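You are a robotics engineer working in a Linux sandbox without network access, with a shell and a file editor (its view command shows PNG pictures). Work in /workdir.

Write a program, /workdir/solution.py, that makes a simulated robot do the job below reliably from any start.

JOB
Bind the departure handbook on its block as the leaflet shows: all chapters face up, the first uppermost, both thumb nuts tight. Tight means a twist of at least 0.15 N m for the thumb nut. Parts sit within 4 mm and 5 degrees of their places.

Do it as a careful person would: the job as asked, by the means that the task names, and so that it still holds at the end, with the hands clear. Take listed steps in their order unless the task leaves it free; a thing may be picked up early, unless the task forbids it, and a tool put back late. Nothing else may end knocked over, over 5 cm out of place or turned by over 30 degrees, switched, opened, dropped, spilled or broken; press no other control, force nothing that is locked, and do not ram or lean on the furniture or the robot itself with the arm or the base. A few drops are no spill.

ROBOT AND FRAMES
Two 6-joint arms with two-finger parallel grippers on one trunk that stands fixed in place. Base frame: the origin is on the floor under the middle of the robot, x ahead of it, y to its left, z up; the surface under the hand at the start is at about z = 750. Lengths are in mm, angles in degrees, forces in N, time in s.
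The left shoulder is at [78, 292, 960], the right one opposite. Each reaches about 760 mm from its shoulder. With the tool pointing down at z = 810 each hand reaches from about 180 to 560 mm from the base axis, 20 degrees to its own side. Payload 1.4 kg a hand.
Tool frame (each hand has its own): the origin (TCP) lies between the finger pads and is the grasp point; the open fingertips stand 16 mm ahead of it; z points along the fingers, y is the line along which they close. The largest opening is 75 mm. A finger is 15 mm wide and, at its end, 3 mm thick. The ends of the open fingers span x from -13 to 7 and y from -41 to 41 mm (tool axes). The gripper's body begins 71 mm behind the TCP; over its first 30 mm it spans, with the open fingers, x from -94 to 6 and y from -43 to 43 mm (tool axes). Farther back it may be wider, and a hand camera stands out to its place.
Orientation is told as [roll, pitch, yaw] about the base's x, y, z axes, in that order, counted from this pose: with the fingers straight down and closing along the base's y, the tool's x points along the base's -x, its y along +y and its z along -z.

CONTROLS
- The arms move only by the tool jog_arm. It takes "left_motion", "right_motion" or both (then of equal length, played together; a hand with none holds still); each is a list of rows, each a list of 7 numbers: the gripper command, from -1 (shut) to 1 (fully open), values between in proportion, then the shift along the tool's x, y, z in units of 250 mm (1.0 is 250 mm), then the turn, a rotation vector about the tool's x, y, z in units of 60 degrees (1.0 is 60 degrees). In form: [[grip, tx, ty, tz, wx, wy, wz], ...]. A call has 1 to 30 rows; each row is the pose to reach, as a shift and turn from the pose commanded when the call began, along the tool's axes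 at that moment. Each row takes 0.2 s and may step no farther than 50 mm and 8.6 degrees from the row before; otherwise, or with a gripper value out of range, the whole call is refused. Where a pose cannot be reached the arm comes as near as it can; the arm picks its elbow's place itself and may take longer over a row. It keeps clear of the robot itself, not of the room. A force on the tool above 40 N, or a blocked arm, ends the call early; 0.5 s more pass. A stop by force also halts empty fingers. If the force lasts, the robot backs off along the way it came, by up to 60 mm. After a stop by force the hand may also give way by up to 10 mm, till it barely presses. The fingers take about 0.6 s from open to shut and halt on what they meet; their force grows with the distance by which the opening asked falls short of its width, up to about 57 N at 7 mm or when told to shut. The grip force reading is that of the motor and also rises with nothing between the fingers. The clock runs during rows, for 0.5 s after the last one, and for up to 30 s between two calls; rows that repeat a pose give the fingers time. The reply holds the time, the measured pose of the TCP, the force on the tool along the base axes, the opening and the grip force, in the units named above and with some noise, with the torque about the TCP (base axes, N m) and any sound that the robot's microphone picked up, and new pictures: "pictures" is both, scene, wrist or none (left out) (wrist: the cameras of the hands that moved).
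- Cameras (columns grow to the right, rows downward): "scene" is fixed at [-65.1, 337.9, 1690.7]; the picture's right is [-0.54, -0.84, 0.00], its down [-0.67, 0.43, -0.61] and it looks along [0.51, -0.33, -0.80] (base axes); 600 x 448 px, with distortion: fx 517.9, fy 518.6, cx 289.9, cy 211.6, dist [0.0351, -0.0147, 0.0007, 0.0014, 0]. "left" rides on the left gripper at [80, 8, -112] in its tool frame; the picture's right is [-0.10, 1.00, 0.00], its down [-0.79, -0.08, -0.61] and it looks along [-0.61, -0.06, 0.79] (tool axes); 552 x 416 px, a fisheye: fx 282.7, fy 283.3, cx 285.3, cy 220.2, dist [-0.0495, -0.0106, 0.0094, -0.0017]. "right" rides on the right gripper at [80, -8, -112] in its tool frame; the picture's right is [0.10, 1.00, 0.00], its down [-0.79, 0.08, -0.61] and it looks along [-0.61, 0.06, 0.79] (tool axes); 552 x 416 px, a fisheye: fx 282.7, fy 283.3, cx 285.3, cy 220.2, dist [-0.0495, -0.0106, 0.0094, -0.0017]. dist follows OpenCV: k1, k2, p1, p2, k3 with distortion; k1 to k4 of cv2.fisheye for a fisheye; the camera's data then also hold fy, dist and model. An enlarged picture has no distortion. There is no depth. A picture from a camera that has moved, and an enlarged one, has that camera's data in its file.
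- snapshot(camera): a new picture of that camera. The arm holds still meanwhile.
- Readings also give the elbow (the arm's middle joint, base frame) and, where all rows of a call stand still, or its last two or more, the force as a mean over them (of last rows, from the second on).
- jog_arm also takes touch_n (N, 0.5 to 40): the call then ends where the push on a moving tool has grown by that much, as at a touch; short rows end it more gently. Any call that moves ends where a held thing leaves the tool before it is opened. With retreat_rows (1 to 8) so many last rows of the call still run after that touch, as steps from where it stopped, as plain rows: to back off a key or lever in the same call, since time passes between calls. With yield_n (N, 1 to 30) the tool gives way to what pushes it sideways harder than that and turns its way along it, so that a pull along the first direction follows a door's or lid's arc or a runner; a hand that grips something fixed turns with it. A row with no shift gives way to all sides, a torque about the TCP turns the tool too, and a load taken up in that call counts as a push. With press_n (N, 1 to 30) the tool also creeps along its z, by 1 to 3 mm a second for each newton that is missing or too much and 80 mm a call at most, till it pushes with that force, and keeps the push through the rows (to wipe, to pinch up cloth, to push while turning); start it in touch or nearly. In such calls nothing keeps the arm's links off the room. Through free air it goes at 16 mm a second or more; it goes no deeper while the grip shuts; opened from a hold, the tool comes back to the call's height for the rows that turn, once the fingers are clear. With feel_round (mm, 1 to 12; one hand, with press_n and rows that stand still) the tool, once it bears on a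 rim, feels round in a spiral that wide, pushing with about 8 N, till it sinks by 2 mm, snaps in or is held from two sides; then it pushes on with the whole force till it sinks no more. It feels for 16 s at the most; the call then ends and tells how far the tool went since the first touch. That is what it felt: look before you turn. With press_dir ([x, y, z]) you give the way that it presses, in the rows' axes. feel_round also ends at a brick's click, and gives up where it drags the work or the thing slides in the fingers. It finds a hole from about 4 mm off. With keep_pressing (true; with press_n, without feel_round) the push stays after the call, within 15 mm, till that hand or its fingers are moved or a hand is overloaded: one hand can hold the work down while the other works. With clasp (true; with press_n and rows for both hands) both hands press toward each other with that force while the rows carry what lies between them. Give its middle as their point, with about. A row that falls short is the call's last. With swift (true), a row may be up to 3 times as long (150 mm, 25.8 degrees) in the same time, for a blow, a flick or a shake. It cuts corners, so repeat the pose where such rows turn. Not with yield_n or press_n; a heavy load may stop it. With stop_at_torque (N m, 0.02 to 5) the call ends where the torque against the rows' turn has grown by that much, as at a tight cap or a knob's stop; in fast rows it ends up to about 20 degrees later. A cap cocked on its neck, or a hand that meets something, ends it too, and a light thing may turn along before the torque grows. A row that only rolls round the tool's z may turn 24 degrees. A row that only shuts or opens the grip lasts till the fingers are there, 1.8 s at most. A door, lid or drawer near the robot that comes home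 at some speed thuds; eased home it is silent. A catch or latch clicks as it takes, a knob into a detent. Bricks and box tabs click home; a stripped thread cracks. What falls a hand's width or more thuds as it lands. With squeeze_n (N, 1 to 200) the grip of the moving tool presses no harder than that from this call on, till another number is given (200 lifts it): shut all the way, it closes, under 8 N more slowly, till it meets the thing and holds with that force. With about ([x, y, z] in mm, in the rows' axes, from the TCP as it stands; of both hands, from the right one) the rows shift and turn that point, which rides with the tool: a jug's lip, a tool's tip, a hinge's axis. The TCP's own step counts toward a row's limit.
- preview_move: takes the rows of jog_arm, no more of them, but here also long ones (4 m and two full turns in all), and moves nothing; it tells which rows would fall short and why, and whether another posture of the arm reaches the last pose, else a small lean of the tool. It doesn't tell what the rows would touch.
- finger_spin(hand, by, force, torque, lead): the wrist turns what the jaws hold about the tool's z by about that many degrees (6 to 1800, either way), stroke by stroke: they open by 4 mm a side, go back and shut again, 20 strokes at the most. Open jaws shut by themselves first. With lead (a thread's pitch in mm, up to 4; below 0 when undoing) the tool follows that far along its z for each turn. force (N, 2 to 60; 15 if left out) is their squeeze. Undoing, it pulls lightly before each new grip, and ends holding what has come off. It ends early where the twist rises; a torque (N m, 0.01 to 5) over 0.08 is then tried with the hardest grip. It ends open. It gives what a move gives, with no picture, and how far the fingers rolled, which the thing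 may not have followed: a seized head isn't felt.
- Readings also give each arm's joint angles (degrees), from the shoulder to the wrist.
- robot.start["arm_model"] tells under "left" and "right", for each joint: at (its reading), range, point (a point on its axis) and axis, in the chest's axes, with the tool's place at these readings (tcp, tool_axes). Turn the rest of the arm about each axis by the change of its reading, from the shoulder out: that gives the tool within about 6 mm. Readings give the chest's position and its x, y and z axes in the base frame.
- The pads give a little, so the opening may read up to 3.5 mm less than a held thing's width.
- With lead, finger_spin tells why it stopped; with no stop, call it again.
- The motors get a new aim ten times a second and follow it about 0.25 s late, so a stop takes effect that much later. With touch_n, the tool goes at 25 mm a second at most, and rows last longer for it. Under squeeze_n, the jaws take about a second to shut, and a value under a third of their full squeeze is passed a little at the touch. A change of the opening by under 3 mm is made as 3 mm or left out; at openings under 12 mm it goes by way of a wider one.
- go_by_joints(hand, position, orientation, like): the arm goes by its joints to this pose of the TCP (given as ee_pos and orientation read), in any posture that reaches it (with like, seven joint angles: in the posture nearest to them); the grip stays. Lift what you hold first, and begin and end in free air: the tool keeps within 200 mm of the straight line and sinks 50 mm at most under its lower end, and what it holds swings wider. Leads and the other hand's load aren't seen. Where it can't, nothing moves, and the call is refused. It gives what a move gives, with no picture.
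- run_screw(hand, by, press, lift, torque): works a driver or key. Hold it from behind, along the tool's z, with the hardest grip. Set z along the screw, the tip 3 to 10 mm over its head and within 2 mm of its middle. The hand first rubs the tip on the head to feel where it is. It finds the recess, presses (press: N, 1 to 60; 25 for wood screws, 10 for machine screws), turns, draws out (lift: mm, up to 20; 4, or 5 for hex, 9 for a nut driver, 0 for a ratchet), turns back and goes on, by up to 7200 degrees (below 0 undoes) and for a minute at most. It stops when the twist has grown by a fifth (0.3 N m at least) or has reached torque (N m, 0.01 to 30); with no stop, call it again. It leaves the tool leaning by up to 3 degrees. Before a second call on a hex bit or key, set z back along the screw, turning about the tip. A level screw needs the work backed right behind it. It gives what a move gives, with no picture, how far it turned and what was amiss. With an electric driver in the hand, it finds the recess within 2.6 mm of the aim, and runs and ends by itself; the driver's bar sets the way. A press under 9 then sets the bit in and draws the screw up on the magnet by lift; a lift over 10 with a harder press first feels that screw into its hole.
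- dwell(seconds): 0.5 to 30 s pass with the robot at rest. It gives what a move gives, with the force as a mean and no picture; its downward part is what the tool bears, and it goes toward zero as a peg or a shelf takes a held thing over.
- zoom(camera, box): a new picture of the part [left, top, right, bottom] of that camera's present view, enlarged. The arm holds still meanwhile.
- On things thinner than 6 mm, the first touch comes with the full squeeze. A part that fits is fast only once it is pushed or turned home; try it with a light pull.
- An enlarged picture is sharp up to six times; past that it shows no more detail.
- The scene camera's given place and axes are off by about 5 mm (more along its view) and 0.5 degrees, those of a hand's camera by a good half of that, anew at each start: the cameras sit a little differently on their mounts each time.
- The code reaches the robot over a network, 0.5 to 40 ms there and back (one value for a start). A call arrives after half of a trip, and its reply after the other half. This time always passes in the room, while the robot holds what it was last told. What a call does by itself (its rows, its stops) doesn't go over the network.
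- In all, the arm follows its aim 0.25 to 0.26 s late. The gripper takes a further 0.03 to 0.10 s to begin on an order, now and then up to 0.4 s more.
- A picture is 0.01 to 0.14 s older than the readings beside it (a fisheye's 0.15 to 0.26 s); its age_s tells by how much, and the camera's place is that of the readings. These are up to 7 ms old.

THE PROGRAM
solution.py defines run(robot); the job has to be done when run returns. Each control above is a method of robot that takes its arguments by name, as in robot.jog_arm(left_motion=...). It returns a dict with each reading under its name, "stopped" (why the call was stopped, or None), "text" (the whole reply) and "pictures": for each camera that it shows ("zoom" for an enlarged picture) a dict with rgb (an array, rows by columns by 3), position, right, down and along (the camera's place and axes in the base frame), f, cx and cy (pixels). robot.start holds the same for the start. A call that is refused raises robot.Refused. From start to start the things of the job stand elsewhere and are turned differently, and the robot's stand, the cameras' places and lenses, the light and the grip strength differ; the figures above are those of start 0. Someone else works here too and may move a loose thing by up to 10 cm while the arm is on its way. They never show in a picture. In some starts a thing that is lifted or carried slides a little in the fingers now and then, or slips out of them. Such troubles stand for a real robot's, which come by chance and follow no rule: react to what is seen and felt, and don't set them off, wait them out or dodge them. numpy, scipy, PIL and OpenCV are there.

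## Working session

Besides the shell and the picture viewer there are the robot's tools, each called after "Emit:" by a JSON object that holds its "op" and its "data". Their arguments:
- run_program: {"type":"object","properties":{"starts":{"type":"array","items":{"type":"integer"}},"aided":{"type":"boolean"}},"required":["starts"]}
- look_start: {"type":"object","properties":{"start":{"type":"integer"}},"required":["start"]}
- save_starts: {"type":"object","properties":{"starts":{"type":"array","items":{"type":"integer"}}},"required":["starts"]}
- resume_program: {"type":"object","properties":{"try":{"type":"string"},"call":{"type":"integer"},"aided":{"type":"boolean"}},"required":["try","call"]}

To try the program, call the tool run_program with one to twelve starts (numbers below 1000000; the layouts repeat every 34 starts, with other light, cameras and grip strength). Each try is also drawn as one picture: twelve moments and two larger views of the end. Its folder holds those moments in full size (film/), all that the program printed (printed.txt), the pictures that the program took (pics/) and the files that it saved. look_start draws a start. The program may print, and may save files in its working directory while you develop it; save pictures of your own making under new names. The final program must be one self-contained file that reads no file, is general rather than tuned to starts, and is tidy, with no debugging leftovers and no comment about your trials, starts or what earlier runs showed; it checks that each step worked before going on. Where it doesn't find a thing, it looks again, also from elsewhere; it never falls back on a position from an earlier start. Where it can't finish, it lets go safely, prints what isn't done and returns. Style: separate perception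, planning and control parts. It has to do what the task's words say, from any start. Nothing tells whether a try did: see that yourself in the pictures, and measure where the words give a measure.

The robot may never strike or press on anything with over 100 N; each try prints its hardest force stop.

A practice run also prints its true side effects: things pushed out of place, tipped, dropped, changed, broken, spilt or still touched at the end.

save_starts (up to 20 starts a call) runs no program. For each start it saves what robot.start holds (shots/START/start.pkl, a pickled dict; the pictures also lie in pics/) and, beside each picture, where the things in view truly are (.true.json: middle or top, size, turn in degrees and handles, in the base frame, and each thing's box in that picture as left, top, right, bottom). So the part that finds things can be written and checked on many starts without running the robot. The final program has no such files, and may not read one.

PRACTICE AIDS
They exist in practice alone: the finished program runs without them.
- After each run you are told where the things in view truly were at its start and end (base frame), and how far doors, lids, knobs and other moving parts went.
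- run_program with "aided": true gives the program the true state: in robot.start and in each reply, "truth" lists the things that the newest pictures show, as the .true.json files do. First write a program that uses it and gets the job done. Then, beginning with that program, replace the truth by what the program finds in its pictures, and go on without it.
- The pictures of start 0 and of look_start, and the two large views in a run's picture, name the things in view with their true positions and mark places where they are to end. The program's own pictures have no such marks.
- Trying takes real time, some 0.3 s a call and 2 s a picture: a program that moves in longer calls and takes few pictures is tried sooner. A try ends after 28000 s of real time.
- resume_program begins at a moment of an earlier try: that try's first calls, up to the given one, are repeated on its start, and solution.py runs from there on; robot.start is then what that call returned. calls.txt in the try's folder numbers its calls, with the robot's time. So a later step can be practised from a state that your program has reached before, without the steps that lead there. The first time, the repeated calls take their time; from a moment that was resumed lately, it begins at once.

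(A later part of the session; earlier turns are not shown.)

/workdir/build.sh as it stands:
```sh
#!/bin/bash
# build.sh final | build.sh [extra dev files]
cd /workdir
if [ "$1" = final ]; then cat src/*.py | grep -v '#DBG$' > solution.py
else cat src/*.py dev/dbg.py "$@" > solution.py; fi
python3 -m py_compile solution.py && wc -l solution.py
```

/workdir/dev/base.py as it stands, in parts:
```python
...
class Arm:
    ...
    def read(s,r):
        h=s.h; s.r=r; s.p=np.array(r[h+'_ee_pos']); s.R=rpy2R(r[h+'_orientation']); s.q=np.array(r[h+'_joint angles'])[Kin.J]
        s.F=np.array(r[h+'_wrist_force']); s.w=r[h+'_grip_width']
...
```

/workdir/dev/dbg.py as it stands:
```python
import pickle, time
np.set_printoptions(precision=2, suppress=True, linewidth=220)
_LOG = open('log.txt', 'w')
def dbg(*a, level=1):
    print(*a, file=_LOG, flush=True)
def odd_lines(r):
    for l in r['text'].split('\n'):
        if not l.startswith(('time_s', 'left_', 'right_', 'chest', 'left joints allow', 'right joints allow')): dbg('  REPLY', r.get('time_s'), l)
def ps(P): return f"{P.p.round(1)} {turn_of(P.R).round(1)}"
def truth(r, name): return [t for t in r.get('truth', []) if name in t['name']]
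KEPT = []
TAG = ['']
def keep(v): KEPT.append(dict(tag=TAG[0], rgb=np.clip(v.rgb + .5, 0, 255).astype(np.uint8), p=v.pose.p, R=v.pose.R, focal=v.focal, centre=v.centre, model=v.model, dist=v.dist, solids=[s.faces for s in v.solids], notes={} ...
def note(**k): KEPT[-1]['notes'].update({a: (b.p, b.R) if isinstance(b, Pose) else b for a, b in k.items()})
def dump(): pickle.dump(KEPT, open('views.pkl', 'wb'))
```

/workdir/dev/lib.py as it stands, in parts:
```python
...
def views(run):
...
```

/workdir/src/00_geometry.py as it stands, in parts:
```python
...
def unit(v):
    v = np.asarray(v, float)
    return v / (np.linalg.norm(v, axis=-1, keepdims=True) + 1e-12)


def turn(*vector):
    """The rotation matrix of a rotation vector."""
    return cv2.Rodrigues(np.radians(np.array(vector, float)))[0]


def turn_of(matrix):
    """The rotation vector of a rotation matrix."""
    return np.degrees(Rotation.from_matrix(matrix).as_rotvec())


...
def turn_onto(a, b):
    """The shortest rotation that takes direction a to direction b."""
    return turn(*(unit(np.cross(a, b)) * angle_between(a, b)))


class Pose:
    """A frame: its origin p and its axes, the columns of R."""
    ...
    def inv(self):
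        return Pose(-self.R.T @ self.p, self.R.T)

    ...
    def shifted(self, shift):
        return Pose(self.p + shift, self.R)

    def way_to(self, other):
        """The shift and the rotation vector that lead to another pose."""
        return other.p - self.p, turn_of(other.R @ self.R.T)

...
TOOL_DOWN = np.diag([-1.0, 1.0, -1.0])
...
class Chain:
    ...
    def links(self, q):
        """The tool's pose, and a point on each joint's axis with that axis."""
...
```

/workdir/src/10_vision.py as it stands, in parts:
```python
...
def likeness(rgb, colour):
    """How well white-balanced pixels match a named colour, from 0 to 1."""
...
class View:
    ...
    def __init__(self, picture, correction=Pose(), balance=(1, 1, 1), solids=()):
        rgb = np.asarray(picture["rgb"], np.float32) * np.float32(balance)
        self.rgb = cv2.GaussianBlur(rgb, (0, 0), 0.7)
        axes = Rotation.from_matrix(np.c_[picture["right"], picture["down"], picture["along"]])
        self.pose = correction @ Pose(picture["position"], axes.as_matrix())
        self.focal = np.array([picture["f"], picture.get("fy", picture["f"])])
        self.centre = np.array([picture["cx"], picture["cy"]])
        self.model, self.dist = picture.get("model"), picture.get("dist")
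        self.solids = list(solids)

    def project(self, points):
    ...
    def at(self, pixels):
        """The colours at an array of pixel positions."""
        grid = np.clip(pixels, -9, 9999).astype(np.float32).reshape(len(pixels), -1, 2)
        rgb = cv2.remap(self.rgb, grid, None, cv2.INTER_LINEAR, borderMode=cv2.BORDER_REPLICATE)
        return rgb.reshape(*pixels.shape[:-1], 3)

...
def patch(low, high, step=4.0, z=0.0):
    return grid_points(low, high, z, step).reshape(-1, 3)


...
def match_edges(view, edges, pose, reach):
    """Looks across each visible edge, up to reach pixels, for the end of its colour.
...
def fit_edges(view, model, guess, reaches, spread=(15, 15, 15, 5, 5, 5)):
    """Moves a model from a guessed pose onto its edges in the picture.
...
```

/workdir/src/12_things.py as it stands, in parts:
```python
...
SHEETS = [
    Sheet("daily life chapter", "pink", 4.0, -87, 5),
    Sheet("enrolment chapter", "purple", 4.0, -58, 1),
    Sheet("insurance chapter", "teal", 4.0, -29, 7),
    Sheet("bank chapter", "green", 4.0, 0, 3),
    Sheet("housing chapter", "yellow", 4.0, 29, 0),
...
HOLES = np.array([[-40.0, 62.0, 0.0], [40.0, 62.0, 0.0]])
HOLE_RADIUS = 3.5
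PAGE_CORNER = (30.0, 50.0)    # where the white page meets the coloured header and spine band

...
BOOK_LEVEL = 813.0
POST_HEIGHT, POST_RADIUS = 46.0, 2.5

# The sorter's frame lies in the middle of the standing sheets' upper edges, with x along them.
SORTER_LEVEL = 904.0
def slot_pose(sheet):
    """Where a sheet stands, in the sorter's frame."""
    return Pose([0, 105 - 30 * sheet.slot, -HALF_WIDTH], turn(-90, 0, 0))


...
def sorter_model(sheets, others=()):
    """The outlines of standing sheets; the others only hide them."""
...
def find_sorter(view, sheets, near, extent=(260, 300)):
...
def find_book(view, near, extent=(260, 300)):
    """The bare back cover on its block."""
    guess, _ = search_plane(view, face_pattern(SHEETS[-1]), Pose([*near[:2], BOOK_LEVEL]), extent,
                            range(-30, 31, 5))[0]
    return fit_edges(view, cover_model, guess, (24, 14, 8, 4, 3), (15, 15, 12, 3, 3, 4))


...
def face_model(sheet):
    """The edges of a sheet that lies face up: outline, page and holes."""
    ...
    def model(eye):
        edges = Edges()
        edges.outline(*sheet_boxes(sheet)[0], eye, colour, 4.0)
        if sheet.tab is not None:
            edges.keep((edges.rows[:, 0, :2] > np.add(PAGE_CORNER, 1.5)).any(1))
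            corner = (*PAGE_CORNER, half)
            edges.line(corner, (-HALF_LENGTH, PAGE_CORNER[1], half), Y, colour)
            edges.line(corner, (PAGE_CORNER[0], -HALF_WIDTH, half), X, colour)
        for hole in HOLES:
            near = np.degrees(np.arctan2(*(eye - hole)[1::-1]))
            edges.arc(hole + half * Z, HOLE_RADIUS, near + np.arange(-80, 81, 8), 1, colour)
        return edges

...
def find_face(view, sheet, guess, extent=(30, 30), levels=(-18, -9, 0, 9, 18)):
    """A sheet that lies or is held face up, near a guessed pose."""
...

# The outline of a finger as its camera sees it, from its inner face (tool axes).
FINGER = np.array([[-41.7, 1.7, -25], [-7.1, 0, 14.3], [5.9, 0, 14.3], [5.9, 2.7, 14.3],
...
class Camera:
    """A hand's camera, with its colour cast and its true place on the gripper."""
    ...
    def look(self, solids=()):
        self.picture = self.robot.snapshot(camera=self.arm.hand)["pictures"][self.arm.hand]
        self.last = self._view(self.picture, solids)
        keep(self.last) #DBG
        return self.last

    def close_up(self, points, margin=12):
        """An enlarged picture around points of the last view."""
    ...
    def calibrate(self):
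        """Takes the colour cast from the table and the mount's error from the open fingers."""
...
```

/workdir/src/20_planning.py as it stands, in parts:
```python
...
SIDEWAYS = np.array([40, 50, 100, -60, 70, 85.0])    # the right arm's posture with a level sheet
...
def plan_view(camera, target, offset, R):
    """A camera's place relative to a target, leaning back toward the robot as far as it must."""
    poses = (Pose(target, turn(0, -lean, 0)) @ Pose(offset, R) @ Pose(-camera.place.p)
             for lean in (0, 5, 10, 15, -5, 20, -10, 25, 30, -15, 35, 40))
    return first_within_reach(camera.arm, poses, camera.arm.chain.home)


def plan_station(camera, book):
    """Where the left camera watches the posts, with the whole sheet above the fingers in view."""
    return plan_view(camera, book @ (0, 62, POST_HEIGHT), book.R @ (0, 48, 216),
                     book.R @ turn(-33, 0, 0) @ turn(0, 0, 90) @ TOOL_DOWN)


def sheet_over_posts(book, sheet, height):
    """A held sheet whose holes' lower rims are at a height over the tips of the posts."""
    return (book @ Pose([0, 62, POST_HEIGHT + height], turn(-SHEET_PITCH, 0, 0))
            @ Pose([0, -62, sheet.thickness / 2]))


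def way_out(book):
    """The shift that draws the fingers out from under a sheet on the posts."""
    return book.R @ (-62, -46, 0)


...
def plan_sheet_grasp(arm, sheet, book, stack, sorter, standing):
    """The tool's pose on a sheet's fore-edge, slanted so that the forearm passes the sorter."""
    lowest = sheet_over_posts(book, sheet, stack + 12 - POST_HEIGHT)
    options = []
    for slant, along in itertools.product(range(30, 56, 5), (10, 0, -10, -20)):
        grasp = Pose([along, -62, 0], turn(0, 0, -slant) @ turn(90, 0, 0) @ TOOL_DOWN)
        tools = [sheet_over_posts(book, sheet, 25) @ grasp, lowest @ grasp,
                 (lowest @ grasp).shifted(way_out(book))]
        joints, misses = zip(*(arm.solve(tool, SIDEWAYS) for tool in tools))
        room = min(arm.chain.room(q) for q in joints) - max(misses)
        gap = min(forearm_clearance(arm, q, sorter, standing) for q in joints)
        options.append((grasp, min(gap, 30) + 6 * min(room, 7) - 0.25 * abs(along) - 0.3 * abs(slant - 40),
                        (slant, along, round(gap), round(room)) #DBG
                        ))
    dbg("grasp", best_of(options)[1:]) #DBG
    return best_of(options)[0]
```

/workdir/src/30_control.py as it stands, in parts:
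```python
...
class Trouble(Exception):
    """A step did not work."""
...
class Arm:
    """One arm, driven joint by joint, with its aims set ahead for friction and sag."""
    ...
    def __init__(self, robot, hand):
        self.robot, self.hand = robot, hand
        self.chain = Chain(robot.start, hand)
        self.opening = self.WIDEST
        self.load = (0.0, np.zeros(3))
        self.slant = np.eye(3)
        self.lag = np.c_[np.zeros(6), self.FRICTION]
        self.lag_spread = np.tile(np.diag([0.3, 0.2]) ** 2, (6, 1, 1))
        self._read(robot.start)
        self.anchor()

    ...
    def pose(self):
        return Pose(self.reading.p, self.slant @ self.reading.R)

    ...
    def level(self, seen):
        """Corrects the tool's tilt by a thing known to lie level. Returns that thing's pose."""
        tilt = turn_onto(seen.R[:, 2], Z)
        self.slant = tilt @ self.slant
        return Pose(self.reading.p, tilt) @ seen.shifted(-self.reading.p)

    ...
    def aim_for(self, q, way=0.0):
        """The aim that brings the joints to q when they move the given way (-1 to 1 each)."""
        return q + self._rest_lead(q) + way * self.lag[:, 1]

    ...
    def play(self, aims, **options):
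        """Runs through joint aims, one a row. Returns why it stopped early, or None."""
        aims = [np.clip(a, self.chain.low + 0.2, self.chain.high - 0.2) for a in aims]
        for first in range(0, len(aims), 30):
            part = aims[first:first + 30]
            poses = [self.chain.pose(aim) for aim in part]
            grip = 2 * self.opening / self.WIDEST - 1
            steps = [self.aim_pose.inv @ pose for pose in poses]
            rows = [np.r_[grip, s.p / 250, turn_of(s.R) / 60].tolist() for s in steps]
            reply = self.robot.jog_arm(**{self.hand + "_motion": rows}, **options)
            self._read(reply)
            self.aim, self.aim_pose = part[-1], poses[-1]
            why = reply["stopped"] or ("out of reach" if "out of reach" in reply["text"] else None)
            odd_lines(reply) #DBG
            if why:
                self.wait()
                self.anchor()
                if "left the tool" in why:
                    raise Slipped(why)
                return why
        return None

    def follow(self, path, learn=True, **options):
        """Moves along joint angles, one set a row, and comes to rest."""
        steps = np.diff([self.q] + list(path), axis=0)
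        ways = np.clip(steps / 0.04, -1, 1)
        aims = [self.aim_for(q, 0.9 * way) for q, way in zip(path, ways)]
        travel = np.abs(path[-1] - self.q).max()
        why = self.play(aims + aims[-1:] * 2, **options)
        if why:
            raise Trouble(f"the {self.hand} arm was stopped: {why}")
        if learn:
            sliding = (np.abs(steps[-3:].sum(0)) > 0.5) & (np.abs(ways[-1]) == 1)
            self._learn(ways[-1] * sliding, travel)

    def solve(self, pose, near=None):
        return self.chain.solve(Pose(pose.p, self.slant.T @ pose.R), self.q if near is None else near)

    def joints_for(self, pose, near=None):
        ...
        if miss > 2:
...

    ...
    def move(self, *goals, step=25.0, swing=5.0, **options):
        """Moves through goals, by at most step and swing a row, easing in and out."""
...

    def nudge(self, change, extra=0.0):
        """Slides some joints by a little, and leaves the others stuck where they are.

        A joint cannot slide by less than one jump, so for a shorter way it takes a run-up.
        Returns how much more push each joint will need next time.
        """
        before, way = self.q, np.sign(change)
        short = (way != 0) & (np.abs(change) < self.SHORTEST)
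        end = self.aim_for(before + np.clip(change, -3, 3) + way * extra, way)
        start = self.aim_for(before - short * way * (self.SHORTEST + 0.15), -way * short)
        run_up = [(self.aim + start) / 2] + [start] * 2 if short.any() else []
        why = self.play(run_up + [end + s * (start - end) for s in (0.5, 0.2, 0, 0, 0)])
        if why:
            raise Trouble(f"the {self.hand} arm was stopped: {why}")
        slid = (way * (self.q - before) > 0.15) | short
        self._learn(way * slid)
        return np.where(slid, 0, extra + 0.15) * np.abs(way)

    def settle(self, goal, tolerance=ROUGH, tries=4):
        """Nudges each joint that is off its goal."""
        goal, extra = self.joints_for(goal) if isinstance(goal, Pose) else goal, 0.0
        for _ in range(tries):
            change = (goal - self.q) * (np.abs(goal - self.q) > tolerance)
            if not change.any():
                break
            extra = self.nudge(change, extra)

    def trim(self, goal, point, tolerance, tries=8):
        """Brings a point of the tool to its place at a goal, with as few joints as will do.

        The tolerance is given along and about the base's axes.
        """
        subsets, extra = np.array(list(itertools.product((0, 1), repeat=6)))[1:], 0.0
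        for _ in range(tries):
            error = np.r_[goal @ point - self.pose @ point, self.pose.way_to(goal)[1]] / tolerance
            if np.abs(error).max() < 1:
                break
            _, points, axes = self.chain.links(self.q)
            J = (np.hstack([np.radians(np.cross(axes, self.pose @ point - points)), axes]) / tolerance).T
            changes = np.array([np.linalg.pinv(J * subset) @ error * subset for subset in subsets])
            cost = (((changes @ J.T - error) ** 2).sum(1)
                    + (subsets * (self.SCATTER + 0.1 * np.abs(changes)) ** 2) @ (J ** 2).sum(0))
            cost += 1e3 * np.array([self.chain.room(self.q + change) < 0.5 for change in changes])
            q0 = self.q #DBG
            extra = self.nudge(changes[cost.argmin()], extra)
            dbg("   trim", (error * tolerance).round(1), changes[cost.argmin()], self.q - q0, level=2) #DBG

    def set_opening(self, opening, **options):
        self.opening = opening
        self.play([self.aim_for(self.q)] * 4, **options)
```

View /workdir/out/a.png

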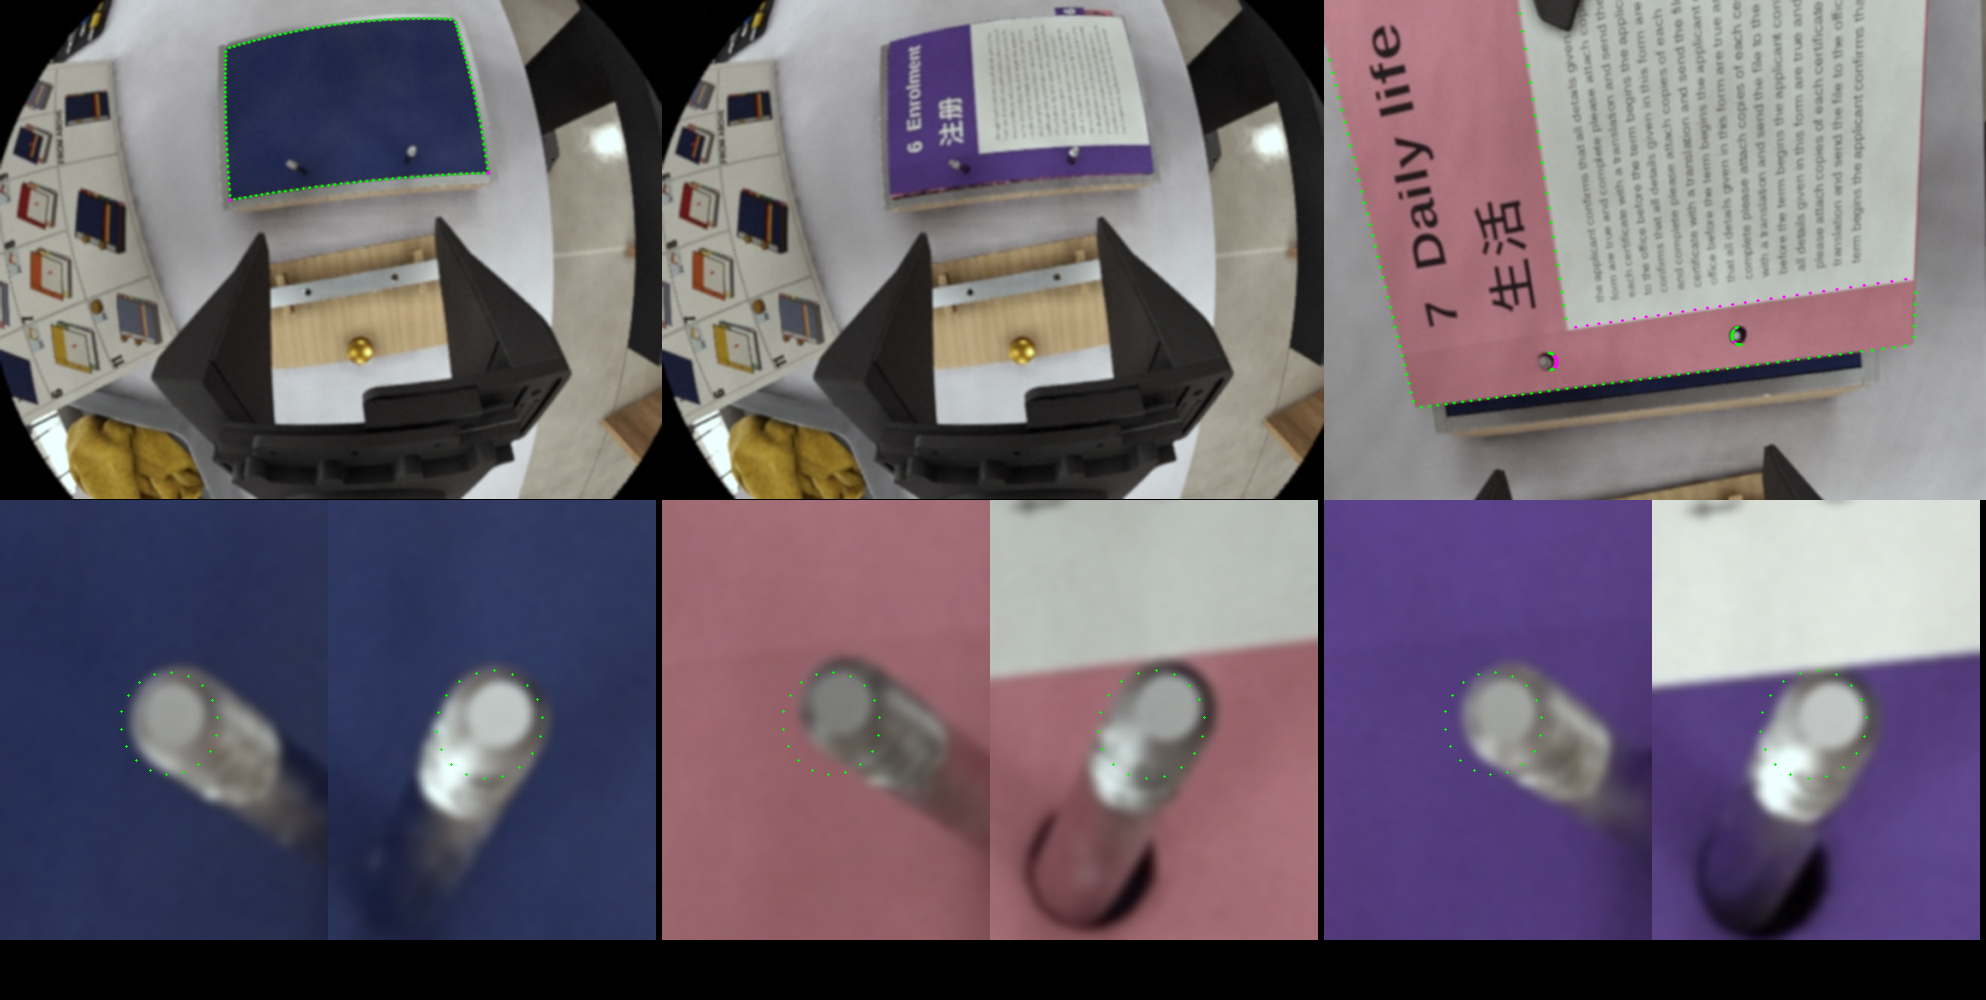

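```bash
cd /workdir && python3 - <<'E'
s=open('src/12_things.py').read()
a=s.index('# The outline of a finger')
s=s[:a]+'''def find_posts(view, book, extent=4.0):
    """The book's pose, shifted and turned so that it bears out the two tips seen close up."""
    shifts, tips, scores = patch((-extent, -extent), (extent, extent), 0.15), [], []
    for tip in TIPS:
        away = unit((tip - book.inv @ view.pose.p) * (1, 1, 0))
        normals = np.array([turn(0, 0, a) @ away for a in [*range(-90, 91, 10)] + [-90, 90] * 7])
        axis = tip - np.outer(np.r_[[1] * 19, np.repeat(np.arange(2.0, 9), 2)], Z)
        inside, outside = (view.at(view.project(book @ (shifts[:, None] + axis + radius * normals))
                                   .reshape(len(shifts), -1, 2))
                           for radius in (POST_RADIUS - 0.3, POST_RADIUS + 0.4))
        change = np.linalg.norm(inside - outside, axis=2)
        grey = likeness(inside, "grey") - 0.5 * likeness(outside, "grey")
        score = (change / (change + 25) + 0.5 * grey).mean(1)
        tips.append(tip + shifts[score.argmax()])
        scores.append(score.max())
    span = tips[1] - tips[0]
    seen = Pose(np.mean(tips, 0), turn_onto(X, span)) @ Pose(-TIPS.mean(0))
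    return book @ seen, min(scores) * (abs(np.linalg.norm(span) - 80) < 1.3)


'''+s[a:]
s=s.replace("POST_HEIGHT, POST_RADIUS = 46.0, 2.5\n","POST_HEIGHT, POST_RADIUS = 46.0, 2.5\nTIPS = HOLES + POST_HEIGHT * Z\n")
open('src/12_things.py','w').write(s)
E
cat > dev/t6.py <<'E'
exec(open('dev/lib.py').read())
V=views('009_start4');ims=[]
for v in V:
    if v.tag=='posts' and not v.model:
        b=v.n['book'];t=time.time();P,q=find_posts(v,b);print(((b.inv@P)@TIPS-TIPS).ravel(),q,time.time()-t)
for it in range(4):
  for fish in (False,True):
    R={}
    for v in V:
        if v.tag in('align','down','low') and bool(v.model)==fish:
            m=face_model(SHEETS[v.n['k']]);P,q=fit_edges(v,m,v.n['S'],(4,3,3));v.n['S']=P
            pts,fo,nr,s=match_edges(v,m(P.inv@v.pose.p),P,3);r=((fo-v.project(P@pts))*nr).sum(1)*220/v.focal[0]
            for n,k in dict(spine=pts[:,1]>73.9,top=pts[:,0]>104.9,bot=pts[:,0]<-104.9,band=pts[:,1]==PAGE_CORNER[1],head=pts[:,0]==PAGE_CORNER[0],h0=np.linalg.norm(pts-HOLES[0],axis=1)<6,h1=np.linalg.norm(pts-HOLES[1],axis=1)<6).items():R.setdefault(n,[]).append(np.median(r[k]))
    print(PAGE_CORNER,fish,{n:(round(np.median(r),2).item(),round(np.std(r),2).item()) for n,r in R.items()})
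    if not fish:new=(round(PAGE_CORNER[0]-1.5*np.median(R['head']),2).item(),round(PAGE_CORNER[1]-1.1*np.median(R['band']),2).item())
  PAGE_CORNER=new
A=[v for v in V if v.tag in('align','down','low')]
print(np.array([b.n['S']@(0,62,0)-a.n['S']@(0,62,0) for a,b in zip(A[::2],A[1::2])]).T)
E
python3 dev/t6.py
```

```text
[-0.32  0.2   0.   -0.33 -0.1   0.  ] 1.2950587 0.07641911506652832
[-0.77 -0.25  0.   -0.78 -0.55  0.  ] 1.0492786 0.07249760627746582
[-0.7   0.65  0.   -0.7  -0.1   0.  ] 1.1962941 0.07295608520507812
(30.0, 50.0) False {'spine': (-0.01, 0.02), 'top': (0.04, 0.04), 'bot': (0.03, 0.35), 'band': (-1.02, 0.3), 'head': (0.11, 0.14), 'h0': (-0.24, 0.25), 'h1': (0.86, 0.26)}
(30.0, 50.0) True {'spine': (-0.06, 0.04), 'top': (0.01, 0.01), 'bot': (0.47, 0.45), 'band': (-0.69, 0.28), 'head': (0.04, 0.05), 'h0': (0.12, 0.22), 'h1': (1.04, 0.32)}
(29.83, 51.12) False {'spine': (0.08, 0.04), 'top': (0.03, 0.02), 'bot': (-0.06, 0.34), 'band': (0.08, 0.09), 'head': (0.19, 0.13), 'h0': (-0.28, 0.16), 'h1': (0.6, 0.23)}
(29.83, 51.12) True {'spine': (0.07, 0.07), 'top': (0.01, 0.02), 'bot': (-0.02, 0.47), 'band': (0.03, 0.09), 'head': (0.08, 0.1), 'h0': (-0.04, 0.2), 'h1': (0.8, 0.3)}
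(29.54, 51.03) False {'spine': (0.04, 0.05), 'top': (0.02, 0.01), 'bot': (-0.01, 0.25), 'band': (0.03, 0.07), 'head': (0.11, 0.05), 'h0': (-0.11, 0.17), 'h1': (0.45, 0.18)}
(29.54, 51.03) True {'spine': (0.04, 0.06), 'top': (-0.01, 0.01), 'bot': (-0.03, 0.43), 'band': (-0.01, 0.1), 'head': (0.03, 0.05), 'h0': (0.08, 0.24), 'h1': (0.68, 0.3)}
(29.37, 51.0) False {'spine': (0.03, 0.05), 'top': (0.01, 0.02), 'bot': (-0.03, 0.09), 'band': (0.02, 0.06), 'head': (0.06, 0.03), 'h0': (-0.05, 0.21), 'h1': (0.34, 0.16)}
(29.37, 51.0) True {'spine': (0.02, 0.06), 'top': (-0.02, 0.01), 'bot': (-0.05, 0.34), 'band': (-0.03, 0.1), 'head': (0.01, 0.04), 'h0': (0.16, 0.28), 'h1': (0.56, 0.3)}
[[-0.27 -0.31 -0.33 -0.12 -0.43 -0.39 -0.31 -0.39 -0.3  -0.37 -0.44 -0.42 -0.35 -0.37 -0.39 -0.34]
 [ 0.21  0.24  0.16 -0.02  0.67  0.37  0.45  0.5   0.45  0.48  0.39  0.32  0.31  0.34  0.32  0.33]
 [-0.17 -0.09 -0.32 -1.55  0.59  0.19  0.18  0.25  0.23  0.35  0.33  0.22  0.29  0.28  0.18  0.36]]
```

```bash
cd /workdir && python3 - <<'E'
s=open('src/12_things.py').read()
s=s.replace('PAGE_CORNER = (30.0, 50.0)','PAGE_CORNER = (29.0, 51.0)').replace('np.arange(-80, 81, 8)','np.arange(-80, 81, 20)')
open('src/12_things.py','w').write(s)
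s=open('src/10_vision.py').read()
s=s.replace('''        self.centre = np.array([picture["cx"], picture["cy"]])
        self.model, self.dist = picture.get("model"), picture.get("dist")
''','''        self.model, self.dist = picture.get("model"), picture.get("dist")
        self.centre = np.array([picture["cx"], picture["cy"]]) - (0.5 if self.model else 0.0)
''')
open('src/10_vision.py','w').write(s)
s=open('src/20_planning.py').read()
s=s.replace('''def way_out(book):
    """The shift that draws the fingers out from under a sheet on the posts."""
    return book.R @ (-62, -46, 0)
''','''def drawn_out(tool, book):
    """The tool with its fingers drawn out from under a sheet on the posts."""
    return Pose(tool.p + book.R @ (-50, -46, 4), turn(-6, 0, 0) @ tool.R)
''').replace('(lowest @ grasp).shifted(way_out(book))','drawn_out(lowest @ grasp, book)').replace('stack + 12','stack + 7').replace('arm.solve(tool, SIDEWAYS)','arm.chain.solve(tool, SIDEWAYS)')
s=s.replace('''    lowest = sheet_over_posts(''','''    book = Pose(book.p)
    lowest = sheet_over_posts(''')
open('src/20_planning.py','w').write(s)
s=open('src/30_control.py').read()
a=s.index('    def nudge');b=s.index('    def set_opening')
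t=s[a:b].replace('def nudge(self, change, extra=0.0)','def nudge(self, change)').replace('''        Returns how much more push each joint will need next time.
''','''        One that stays stuck gets more push the next time.
''').replace('''        end = self.aim_for(before + np.clip(change, -3, 3) + way * extra, way)''','''        self.extra *= self.extra * way >= 0
        end = self.aim_for(before + np.clip(change, -3, 3) + np.abs(way) * self.extra, way)''').replace('''        return np.where(slid, 0, extra + 0.15) * np.abs(way)''','''        self.extra = np.where(slid, 0, self.extra + 0.15 * way)''').replace('goal, extra = self.joints_for(goal) if isinstance(goal, Pose) else goal, 0.0','goal = self.joints_for(goal) if isinstance(goal, Pose) else goal').replace('extra = self.nudge(change, extra)','self.nudge(change)').replace('subsets, extra = np.array(list(itertools.product((0, 1), repeat=6)))[1:], 0.0','subsets = np.array(list(itertools.product((0, 1), repeat=6)))[1:]').replace('extra = self.nudge(changes[cost.argmin()], extra)','self.nudge(changes[cost.argmin()])')
s=s[:a]+t+s[b:]
s=s.replace('''        self.slant = np.eye(3)
''','''        self.slant = np.eye(3)
        self.extra = np.zeros(6)
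''').replace('''        travel = np.abs(path[-1] - self.q).max()
''','''        travel, self.extra = np.abs(path[-1] - self.q).max(), np.zeros(6)
''').replace('''            odd_lines(reply) #DBG
''','''            odd_lines(reply) #DBG
            PLAYS.append((self.hand, np.array(part), self.q, len(KEPT))) #DBG
''')
open('src/30_control.py','w').write(s)
s=open('dev/dbg.py').read()
s=s.replace("def dump(): pickle.dump(KEPT, open('views.pkl', 'wb'))","PLAYS = []\ndef dump(): pickle.dump(KEPT, open('views.pkl', 'wb')); pickle.dump(PLAYS, open('plays.pkl', 'wb'))\ndef tag(t): TAG[0] = t")
s=s.replace("print(*a, file=_LOG, flush=True)","print(' '.join(' '.join(str(round(float(x), 2)) if isinstance(x, (float, np.floating)) else str(x) for x in a).split()).replace('[ ', '['), file=_LOG, flush=True)")
open('dev/dbg.py','w').write(s)
E
cat > src/40_job.py <<'E'
# ======================================================================================
# The job
# ======================================================================================


class Guide:
    """Steers a held thing by the other hand's camera, to which the readings are tied by a bias."""

    def __init__(self, arm):
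        self.arm, self.grasp = arm, Pose()
        self.shift, self.rotation = np.zeros(3), np.zeros(3)

    def tool_for(self, thing):
        tool = thing @ self.grasp
        return Pose(tool.p + self.shift, self.arm.slant @ turn(*self.rotation) @ tool.R)

    def expected(self):
        reading = self.arm.reading
        return Pose(reading.p - self.shift, turn(*-self.rotation) @ reading.R) @ self.grasp.inv

    def saw(self, thing):
        self.shift, self.rotation = (thing @ self.grasp).way_to(self.arm.reading)


class Binder:
    def __init__(self, robot):
        self.robot = robot
        self.left, self.right = Arm(robot, "left"), Arm(robot, "right")
        self.left_eye, self.right_eye = Camera(robot, self.left), Camera(robot, self.right)
        self.guide = Guide(self.right)
        self.book = self.sorter = None
        self.standing = list(SHEETS)
        self.stack = 0.0

    def survey(self):
        left, right = self.left, self.right
        for arm in (left, right):
            if arm.pose.p[2] < 990:
                arm.move(Pose([*arm.pose.p[:2], 1000], turn(0, -10, 0) @ TOOL_DOWN))
        left.move(plan_view(self.left_eye, (300, 270, 800), 300 * Z, turn(0, -5, 0) @ TOOL_DOWN))
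        book, support = find_book(self.left_eye.calibrate(), (460, 170))
        self.book = left.level(book)
        dbg("book", ps(self.book), support) #DBG
        right.move(plan_view(self.right_eye, (270, -250, 900), 220 * Z, turn(0, -10, 0) @ TOOL_DOWN))
        sorter, support = find_sorter(self.right_eye.calibrate(), self.standing, (460, -250))
        self.sorter = right.level(sorter)
        dbg("sorter", ps(self.sorter), support) #DBG
        left.move(plan_station(self.left_eye, self.book))
        left.relax()
        tag("station") #DBG
        book, support = fit_edges(self.left_eye.look(), cover_model, self.book, (24, 14, 8, 4, 3))
        self.book = left.level(book)
        dbg("book", ps(self.book), support, turn_of(left.slant)) #DBG

    def take_sheet(self, sheet):
        arm, eye = self.right, self.right_eye
        others = [other for other in self.standing if other is not sheet]
        grasp = self.guide.grasp = plan_sheet_grasp(arm, sheet, self.book, self.stack, self.sorter, others)
        model = sorter_model(self.standing)
        arm.opening = 20
        arm.move(plan_view(eye, self.sorter @ (slot_pose(sheet).p * Y), self.sorter.R @ (-185, -8, 150),
                           self.sorter.R @ turn(0, -24, 0) @ TOOL_DOWN), step=35, swing=7)
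        tag("rlook") #DBG
        sorter, support = fit_edges(eye.look(), model, self.sorter, (16, 10, 6, 3), (8, 8, 5, 1, 1.5, 2))
        note(S=sorter, k=8 - len(self.standing)) #DBG
        self.sorter = arm.level(sorter)
        dbg("sorter", ps(self.sorter), support, turn_of(arm.slant)) #DBG
        above = (self.sorter @ slot_pose(sheet) @ grasp).shifted(52 * Z)
        arm.move(above)
        arm.settle(above, tries=2)
        tag("rpre") #DBG
        sorter, support = fit_edges(eye.look(), model, self.sorter, (16, 10, 6, 3), (3, 4, 3, 0.5, 0.7, 1))
        note(S=sorter, k=8 - len(self.standing)) #DBG
        dbg("sorter", ps(sorter), support) #DBG
        hold = sorter @ slot_pose(sheet) @ grasp
        arm.move(hold, step=12)
        arm.trim(hold, np.zeros(3), (3, 1.5, 3, 1, 1.5, 1), 3)
        arm.set_opening(0)
        dbg("shut", arm.width, arm.force) #DBG
        if not 1.5 < arm.width < 5:
            raise Trouble(f"the fingers missed the {sheet.name}")
        arm.load = (1.1, grasp.inv.p)
        arm.move(hold.shifted(180 * Z), step=16)
        self.standing = others

    def see_held(self, sheet):
        seen, support = find_face(self.left_eye.look(), sheet, self.guide.expected())
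        note(S=seen, k=SHEETS.index(sheet), book=self.book, q=self.right.q, grasp=self.guide.grasp) #DBG
        if support < 0.6:
            raise Trouble(f"the {sheet.name} is not seen in the hand")
        self.guide.saw(seen)
        holes = (self.book.inv @ seen @ Pose([0, 62, -sheet.thickness / 2])).shifted(-TIPS.mean(0))
        dbg(TAG[0], self.right.reply["time_s"], ps(holes), support, "bias", self.guide.shift.round(1), self.guide.rotation.round(1)) #DBG
        return holes

    def thread_sheet(self, sheet):
        arm, eye, guide = self.right, self.left_eye, self.guide
        tag("posts") #DBG
        eye.look()
        book, score = find_posts(eye.close_up(self.book @ TIPS, 16), self.book)
        note(book=book) #DBG
        dbg("posts", ps(self.book.inv @ book), score) #DBG
        self.book = book

        def tool(height, shift=(0, 0, 0)):
            return guide.tool_for(sheet_over_posts(self.book, sheet, height).shifted(shift))

        arm.move(tool(150, -130 * Y), tool(55, -35 * Y), tool(30), step=15, swing=4)
        tag("hover") #DBG
        self.see_held(sheet)
        point = guide.grasp.inv @ (0, 62, 0)
        rate = arm.jacobian(point)[:3, 3]
        slope = rate / rate[2] * (1, 1, 0)
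        arm.move(tool(6, 7.5 * slope), step=5, swing=2)
        for attempt in range(30):
            tag("align") #DBG
            holes = self.see_held(sheet)
            miss = np.linalg.norm((holes @ (HOLES * X) - (holes.p[2] + 1.5) * slope)[:, :2], axis=1).max()
            if holes.p[2] < 1.5 or holes.p[2] > 10 or miss > 1.1:
                arm.trim(tool(5, 6.5 * slope), point, (0.5, 0.5, 2, 1.5, 1.2, 0.6), 1)
                continue
            dip = np.eye(6)[3] * -(holes.p[2] + 9) / rate[2]
            arm.follow(np.linspace(arm.q, arm.q + dip, 7)[1:], learn=False)
            tag("down") #DBG
            holes = self.see_held(sheet)
            if holes.p[2] < -3:
                break
            arm.nudge(np.eye(6)[3] * (5 - holes.p[2]) / rate[2])
        else:
            raise Trouble(f"the {sheet.name} does not go onto the posts")
        arm.move(tool(min(self.stack + 7 - POST_HEIGHT, holes.p[2] - 1)), step=4, learn=False)
        tag("low"); self.see_held(sheet) #DBG
        arm.load = (0.0, np.zeros(3))
        arm.set_opening(14)
        out = drawn_out(arm.pose, self.book)
        arm.move(out, step=12)
        arm.move(out.shifted((1000 - out.p[2]) * Z), step=35)
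        lying = self.book @ Pose((self.stack + sheet.thickness / 2) * Z)
        tag("check") #DBG
        seen, support = find_face(eye.look(), sheet, lying)
        note(S=seen, k=SHEETS.index(sheet)) #DBG
        dbg("lies", ps(lying.inv @ seen), support) #DBG
        self.stack += sheet.thickness

    def bind(self):
        self.survey()
        for sheet in SHEETS:
            dbg("=====", sheet.name, self.right.reply["time_s"]) #DBG
            self.take_sheet(sheet)
            self.thread_sheet(sheet)


def run(robot):
    try:
        Binder(robot).bind()
    except Trouble as trouble:
        print("Not done:", trouble)
    finally: dump() #DBG
E
python3 - <<'E'
s=open('/workdir/src/30_control.py').read()
s=s.replace('''            _, points, axes = self.chain.links(self.q)
            J = (np.hstack([np.radians(np.cross(axes, self.pose @ point - points)), axes]) / tolerance).T
''','''            J = self.jacobian(point) / np.reshape(tolerance, (6, 1))
''')
s=s.replace('''    def trim(self''','''    def jacobian(self, point):
        """How a point of the tool shifts, and the tool turns, for one degree of each joint."""
        _, points, axes = self.chain.links(self.q)
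        return np.hstack([np.radians(np.cross(axes, self.pose @ point - points)), axes]).T

    def trim(self''')
s=s.replace('''    def set_opening''','''    def relax(self):
        """Takes the strain off the joints, so that none of them creeps."""
        self.play([self.aim_for(self.q)] * 2)

    def set_opening''')
open('/workdir/src/30_control.py','w').write(s)
E
./build.sh
```

```text
1088 solution.py
```

Emit:
{"op": "run_program", "data": {"starts": [4,2,15,21]}}

```text
start 4: the program ran to its end; ended at 46 s after 55 calls; force stops 0; side effects: book chapter is still touched; picture: runs/010_start4/film.png
truly, at the start (base frame, mm): daily life chapter middle [496.0, -294.0, 835.0], turned 146.0 degrees; enrolment chapter middle [466.0, -178.0, 835.0], turned 135.0 degrees; insurance chapter middle [510.0, -353.0, 835.0], turned 121.0 degrees; bank chapter middle [481.0, -236.0, 835.0], turned 104.0 degrees; housing chapter middle [459.0, -149.0, 835.0], turned 88.0 degrees; flight chapter middle [503.0, -324.0, 835.0], turned 74.0 degrees; visa chapter middle [473.0, -207.0, 835.0], turned 63.0 degrees; front cover middle [488.0, -265.0, 830.0], turned 104.0 degrees; clamping strip middle [475.0, 330.0, 772.0], turned -85.0 degrees; thumb nut middle [473.0, 397.0, 765.0], turned -16.0 degrees; thumb nut middle [368.0, 406.0, 763.0], turned 46.0 degrees; back cover middle [458.0, 169.0, 835.0], turned -90.0 degrees; binding block middle [458.0, 170.0, 782.0], turned -90.0 degrees; fastener board middle [473.0, 354.0, 760.0], turned -85.0 degrees; chapter sorter middle [485.0, -251.0, 778.0], turned -76.0 degrees
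truly, at the end (base frame, mm): daily life chapter middle [458.0, 165.0, 878.0], turned -91.0 degrees; enrolment chapter middle [466.0, -178.0, 835.0], turned 109.0 degrees; insurance chapter middle [510.0, -353.0, 835.0], turned 106.0 degrees; bank chapter middle [481.0, -236.0, 835.0], turned 104.0 degrees; housing chapter middle [459.0, -149.0, 835.0], turned 101.0 degrees; flight chapter middle [503.0, -324.0, 835.0], turned 99.0 degrees; visa chapter middle [473.0, -207.0, 835.0], turned 96.0 degrees; front cover middle [488.0, -265.0, 830.0], turned 104.0 degrees; clamping strip middle [475.0, 330.0, 772.0], turned -85.0 degrees; thumb nut middle [473.0, 397.0, 765.0], turned -16.0 degrees; thumb nut middle [368.0, 406.0, 763.0], turned 46.0 degrees; back cover middle [458.0, 169.0, 835.0], turned -90.0 degrees; binding block middle [458.0, 170.0, 782.0], turned -90.0 degrees; fastener board middle [473.0, 354.0, 760.0], turned -85.0 degrees; leaflet middle [825.0, 211.0, 883.0], turned -75.0 degrees; chapter sorter middle [485.0, -251.0, 778.0], turned -76.0 degrees
Not done: the daily life chapter does not go onto the posts

start 2: the program ran to its end; ended at 108 s after 83 calls; force stops 0; side effects: book chapter is still touched; picture: runs/010_start2/film.png
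truly, at the start (base frame, mm): daily life chapter middle [374.0, -243.0, 835.0], turned 132.0 degrees; enrolment chapter middle [374.0, -123.0, 835.0], turned 121.0 degrees; insurance chapter middle [374.0, -303.0, 835.0], turned 106.0 degrees; bank chapter middle [374.0, -183.0, 835.0], turned 90.0 degrees; housing chapter middle [374.0, -93.0, 835.0], turned 73.0 degrees; flight chapter middle [374.0, -273.0, 835.0], turned 59.0 degrees; visa chapter middle [374.0, -153.0, 835.0], turned 48.0 degrees; front cover middle [374.0, -213.0, 830.0], turned 90.0 degrees; clamping strip middle [444.0, 408.0, 772.0], turned -100.0 degrees; thumb nut middle [308.0, 403.0, 757.0], turned -158.0 degrees; thumb nut middle [442.0, 341.0, 757.0], turned -45.0 degrees; back cover middle [408.0, 219.0, 835.0], turned -90.0 degrees; binding block middle [408.0, 220.0, 782.0], turned -90.0 degrees; chapter sorter middle [374.0, -199.0, 778.0], turned -90.0 degrees; fastener board middle [448.0, 432.0, 760.0], turned -100.0 degrees
truly, at the end (base frame, mm): daily life chapter middle [407.0, 216.0, 879.0], turned -91.0 degrees; enrolment chapter middle [374.0, -123.0, 835.0], turned 94.0 degrees; insurance chapter middle [374.0, -303.0, 835.0], turned 92.0 degrees; bank chapter middle [374.0, -183.0, 835.0], turned 89.0 degrees; housing chapter middle [374.0, -93.0, 835.0], turned 87.0 degrees; flight chapter middle [374.0, -273.0, 835.0], turned 84.0 degrees; visa chapter middle [374.0, -153.0, 835.0], turned 82.0 degrees; front cover middle [374.0, -213.0, 830.0], turned 89.0 degrees; clamping strip middle [444.0, 408.0, 772.0], turned -100.0 degrees; thumb nut middle [308.0, 403.0, 757.0], turned -158.0 degrees; thumb nut middle [442.0, 341.0, 757.0], turned -45.0 degrees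; back cover middle [408.0, 219.0, 835.0], turned -90.0 degrees; binding block middle [408.0, 220.0, 782.0], turned -90.0 degrees; fastener board middle [448.0, 432.0, 760.0], turned -100.0 degrees; leaflet middle [745.0, 217.0, 883.0], turned -80.0 degrees; chapter sorter middle [374.0, -199.0, 778.0], turned -90.0 degrees
Not done: the daily life chapter does not go onto the posts

start 15: the program ran to its end; ended at 102 s after 80 calls; force stops 0; side effects: book chapter is still touched; picture: runs/010_start15/film.png
truly, at the start (base frame, mm): daily life chapter middle [406.0, -395.0, 835.0], turned 119.0 degrees; enrolment chapter middle [432.0, -278.0, 835.0], turned 108.0 degrees; insurance chapter middle [393.0, -454.0, 835.0], turned 94.0 degrees; bank chapter middle [419.0, -337.0, 835.0], turned 77.0 degrees; housing chapter middle [439.0, -249.0, 835.0], turned 61.0 degrees; flight chapter middle [399.0, -425.0, 835.0], turned 47.0 degrees; visa chapter middle [426.0, -308.0, 835.0], turned 36.0 degrees; front cover middle [413.0, -366.0, 830.0], turned 77.0 degrees; clamping strip middle [416.0, 261.0, 772.0], turned -102.0 degrees; thumb nut middle [434.0, 191.0, 757.0], turned -62.0 degrees; thumb nut middle [504.0, 284.0, 765.0], turned -170.0 degrees; fastener board middle [421.0, 286.0, 760.0], turned -102.0 degrees; back cover middle [408.0, 69.0, 835.0], turned -90.0 degrees; binding block middle [408.0, 70.0, 782.0], turned -90.0 degrees; chapter sorter middle [416.0, -352.0, 778.0], turned -103.0 degrees
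truly, at the end (base frame, mm): daily life chapter middle [409.0, 65.0, 877.0], turned -91.0 degrees; enrolment chapter middle [432.0, -278.0, 835.0], turned 80.0 degrees; insurance chapter middle [393.0, -454.0, 835.0], turned 79.0 degrees; bank chapter middle [419.0, -337.0, 835.0], turned 77.0 degrees; housing chapter middle [439.0, -249.0, 835.0], turned 75.0 degrees; flight chapter middle [399.0, -425.0, 835.0], turned 73.0 degrees; visa chapter middle [426.0, -308.0, 835.0], turned 71.0 degrees; front cover middle [413.0, -366.0, 830.0], turned 77.0 degrees; clamping strip middle [416.0, 261.0, 772.0], turned -102.0 degrees; thumb nut middle [434.0, 191.0, 757.0], turned -62.0 degrees; thumb nut middle [504.0, 284.0, 765.0], turned -170.0 degrees; back cover middle [408.0, 69.0, 835.0], turned -90.0 degrees; binding block middle [408.0, 70.0, 782.0], turned -90.0 degrees; fastener board middle [421.0, 286.0, 760.0], turned -102.0 degrees; leaflet middle [708.0, 80.0, 883.0], turned -94.0 degrees; chapter sorter middle [416.0, -352.0, 778.0], turned -103.0 degrees
Not done: the daily life chapter does not go onto the posts

start 21: the program ran to its end; ended at 53 s after 57 calls; force stops 0; side effects: book chapter is still touched; picture: runs/010_start21/film.png
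truly, at the start (base frame, mm): daily life chapter middle [482.0, -243.0, 835.0], turned 125.0 degrees; enrolment chapter middle [496.0, -124.0, 835.0], turned 114.0 degrees; insurance chapter middle [475.0, -302.0, 835.0], turned 100.0 degrees; bank chapter middle [489.0, -183.0, 835.0], turned 83.0 degrees; housing chapter middle [499.0, -94.0, 835.0], turned 67.0 degrees; flight chapter middle [478.0, -273.0, 835.0], turned 53.0 degrees; visa chapter middle [492.0, -153.0, 835.0], turned 42.0 degrees; front cover middle [485.0, -213.0, 830.0], turned 83.0 degrees; clamping strip middle [548.0, 373.0, 772.0], turned -89.0 degrees; thumb nut middle [448.0, 426.0, 765.0], turned -140.0 degrees; thumb nut middle [620.0, 468.0, 757.0], turned -60.0 degrees; fastener board middle [548.0, 398.0, 760.0], turned -89.0 degrees; back cover middle [508.0, 219.0, 835.0], turned -90.0 degrees; chapter sorter middle [487.0, -198.0, 778.0], turned -97.0 degrees; binding block middle [508.0, 220.0, 782.0], turned -90.0 degrees
truly, at the end (base frame, mm): daily life chapter middle [509.0, 215.0, 875.0], turned -90.0 degrees; enrolment chapter middle [496.0, -124.0, 835.0], turned 88.0 degrees; insurance chapter middle [475.0, -302.0, 835.0], turned 85.0 degrees; bank chapter middle [489.0, -183.0, 835.0], turned 83.0 degrees; housing chapter middle [499.0, -94.0, 835.0], turned 80.0 degrees; flight chapter middle [478.0, -273.0, 835.0], turned 78.0 degrees; visa chapter middle [492.0, -153.0, 835.0], turned 75.0 degrees; front cover middle [485.0, -213.0, 830.0], turned 83.0 degrees; clamping strip middle [548.0, 373.0, 772.0], turned -89.0 degrees; thumb nut middle [448.0, 426.0, 765.0], turned -140.0 degrees; thumb nut middle [620.0, 468.0, 757.0], turned -60.0 degrees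; back cover middle [508.0, 219.0, 835.0], turned -90.0 degrees; binding block middle [508.0, 220.0, 782.0], turned -90.0 degrees; fastener board middle [548.0, 398.0, 760.0], turned -89.0 degrees; leaflet middle [808.0, 237.0, 883.0], turned -79.0 degrees; chapter sorter middle [487.0, -198.0, 778.0], turned -97.0 degrees
Not done: the daily life chapter does not go onto the posts
```

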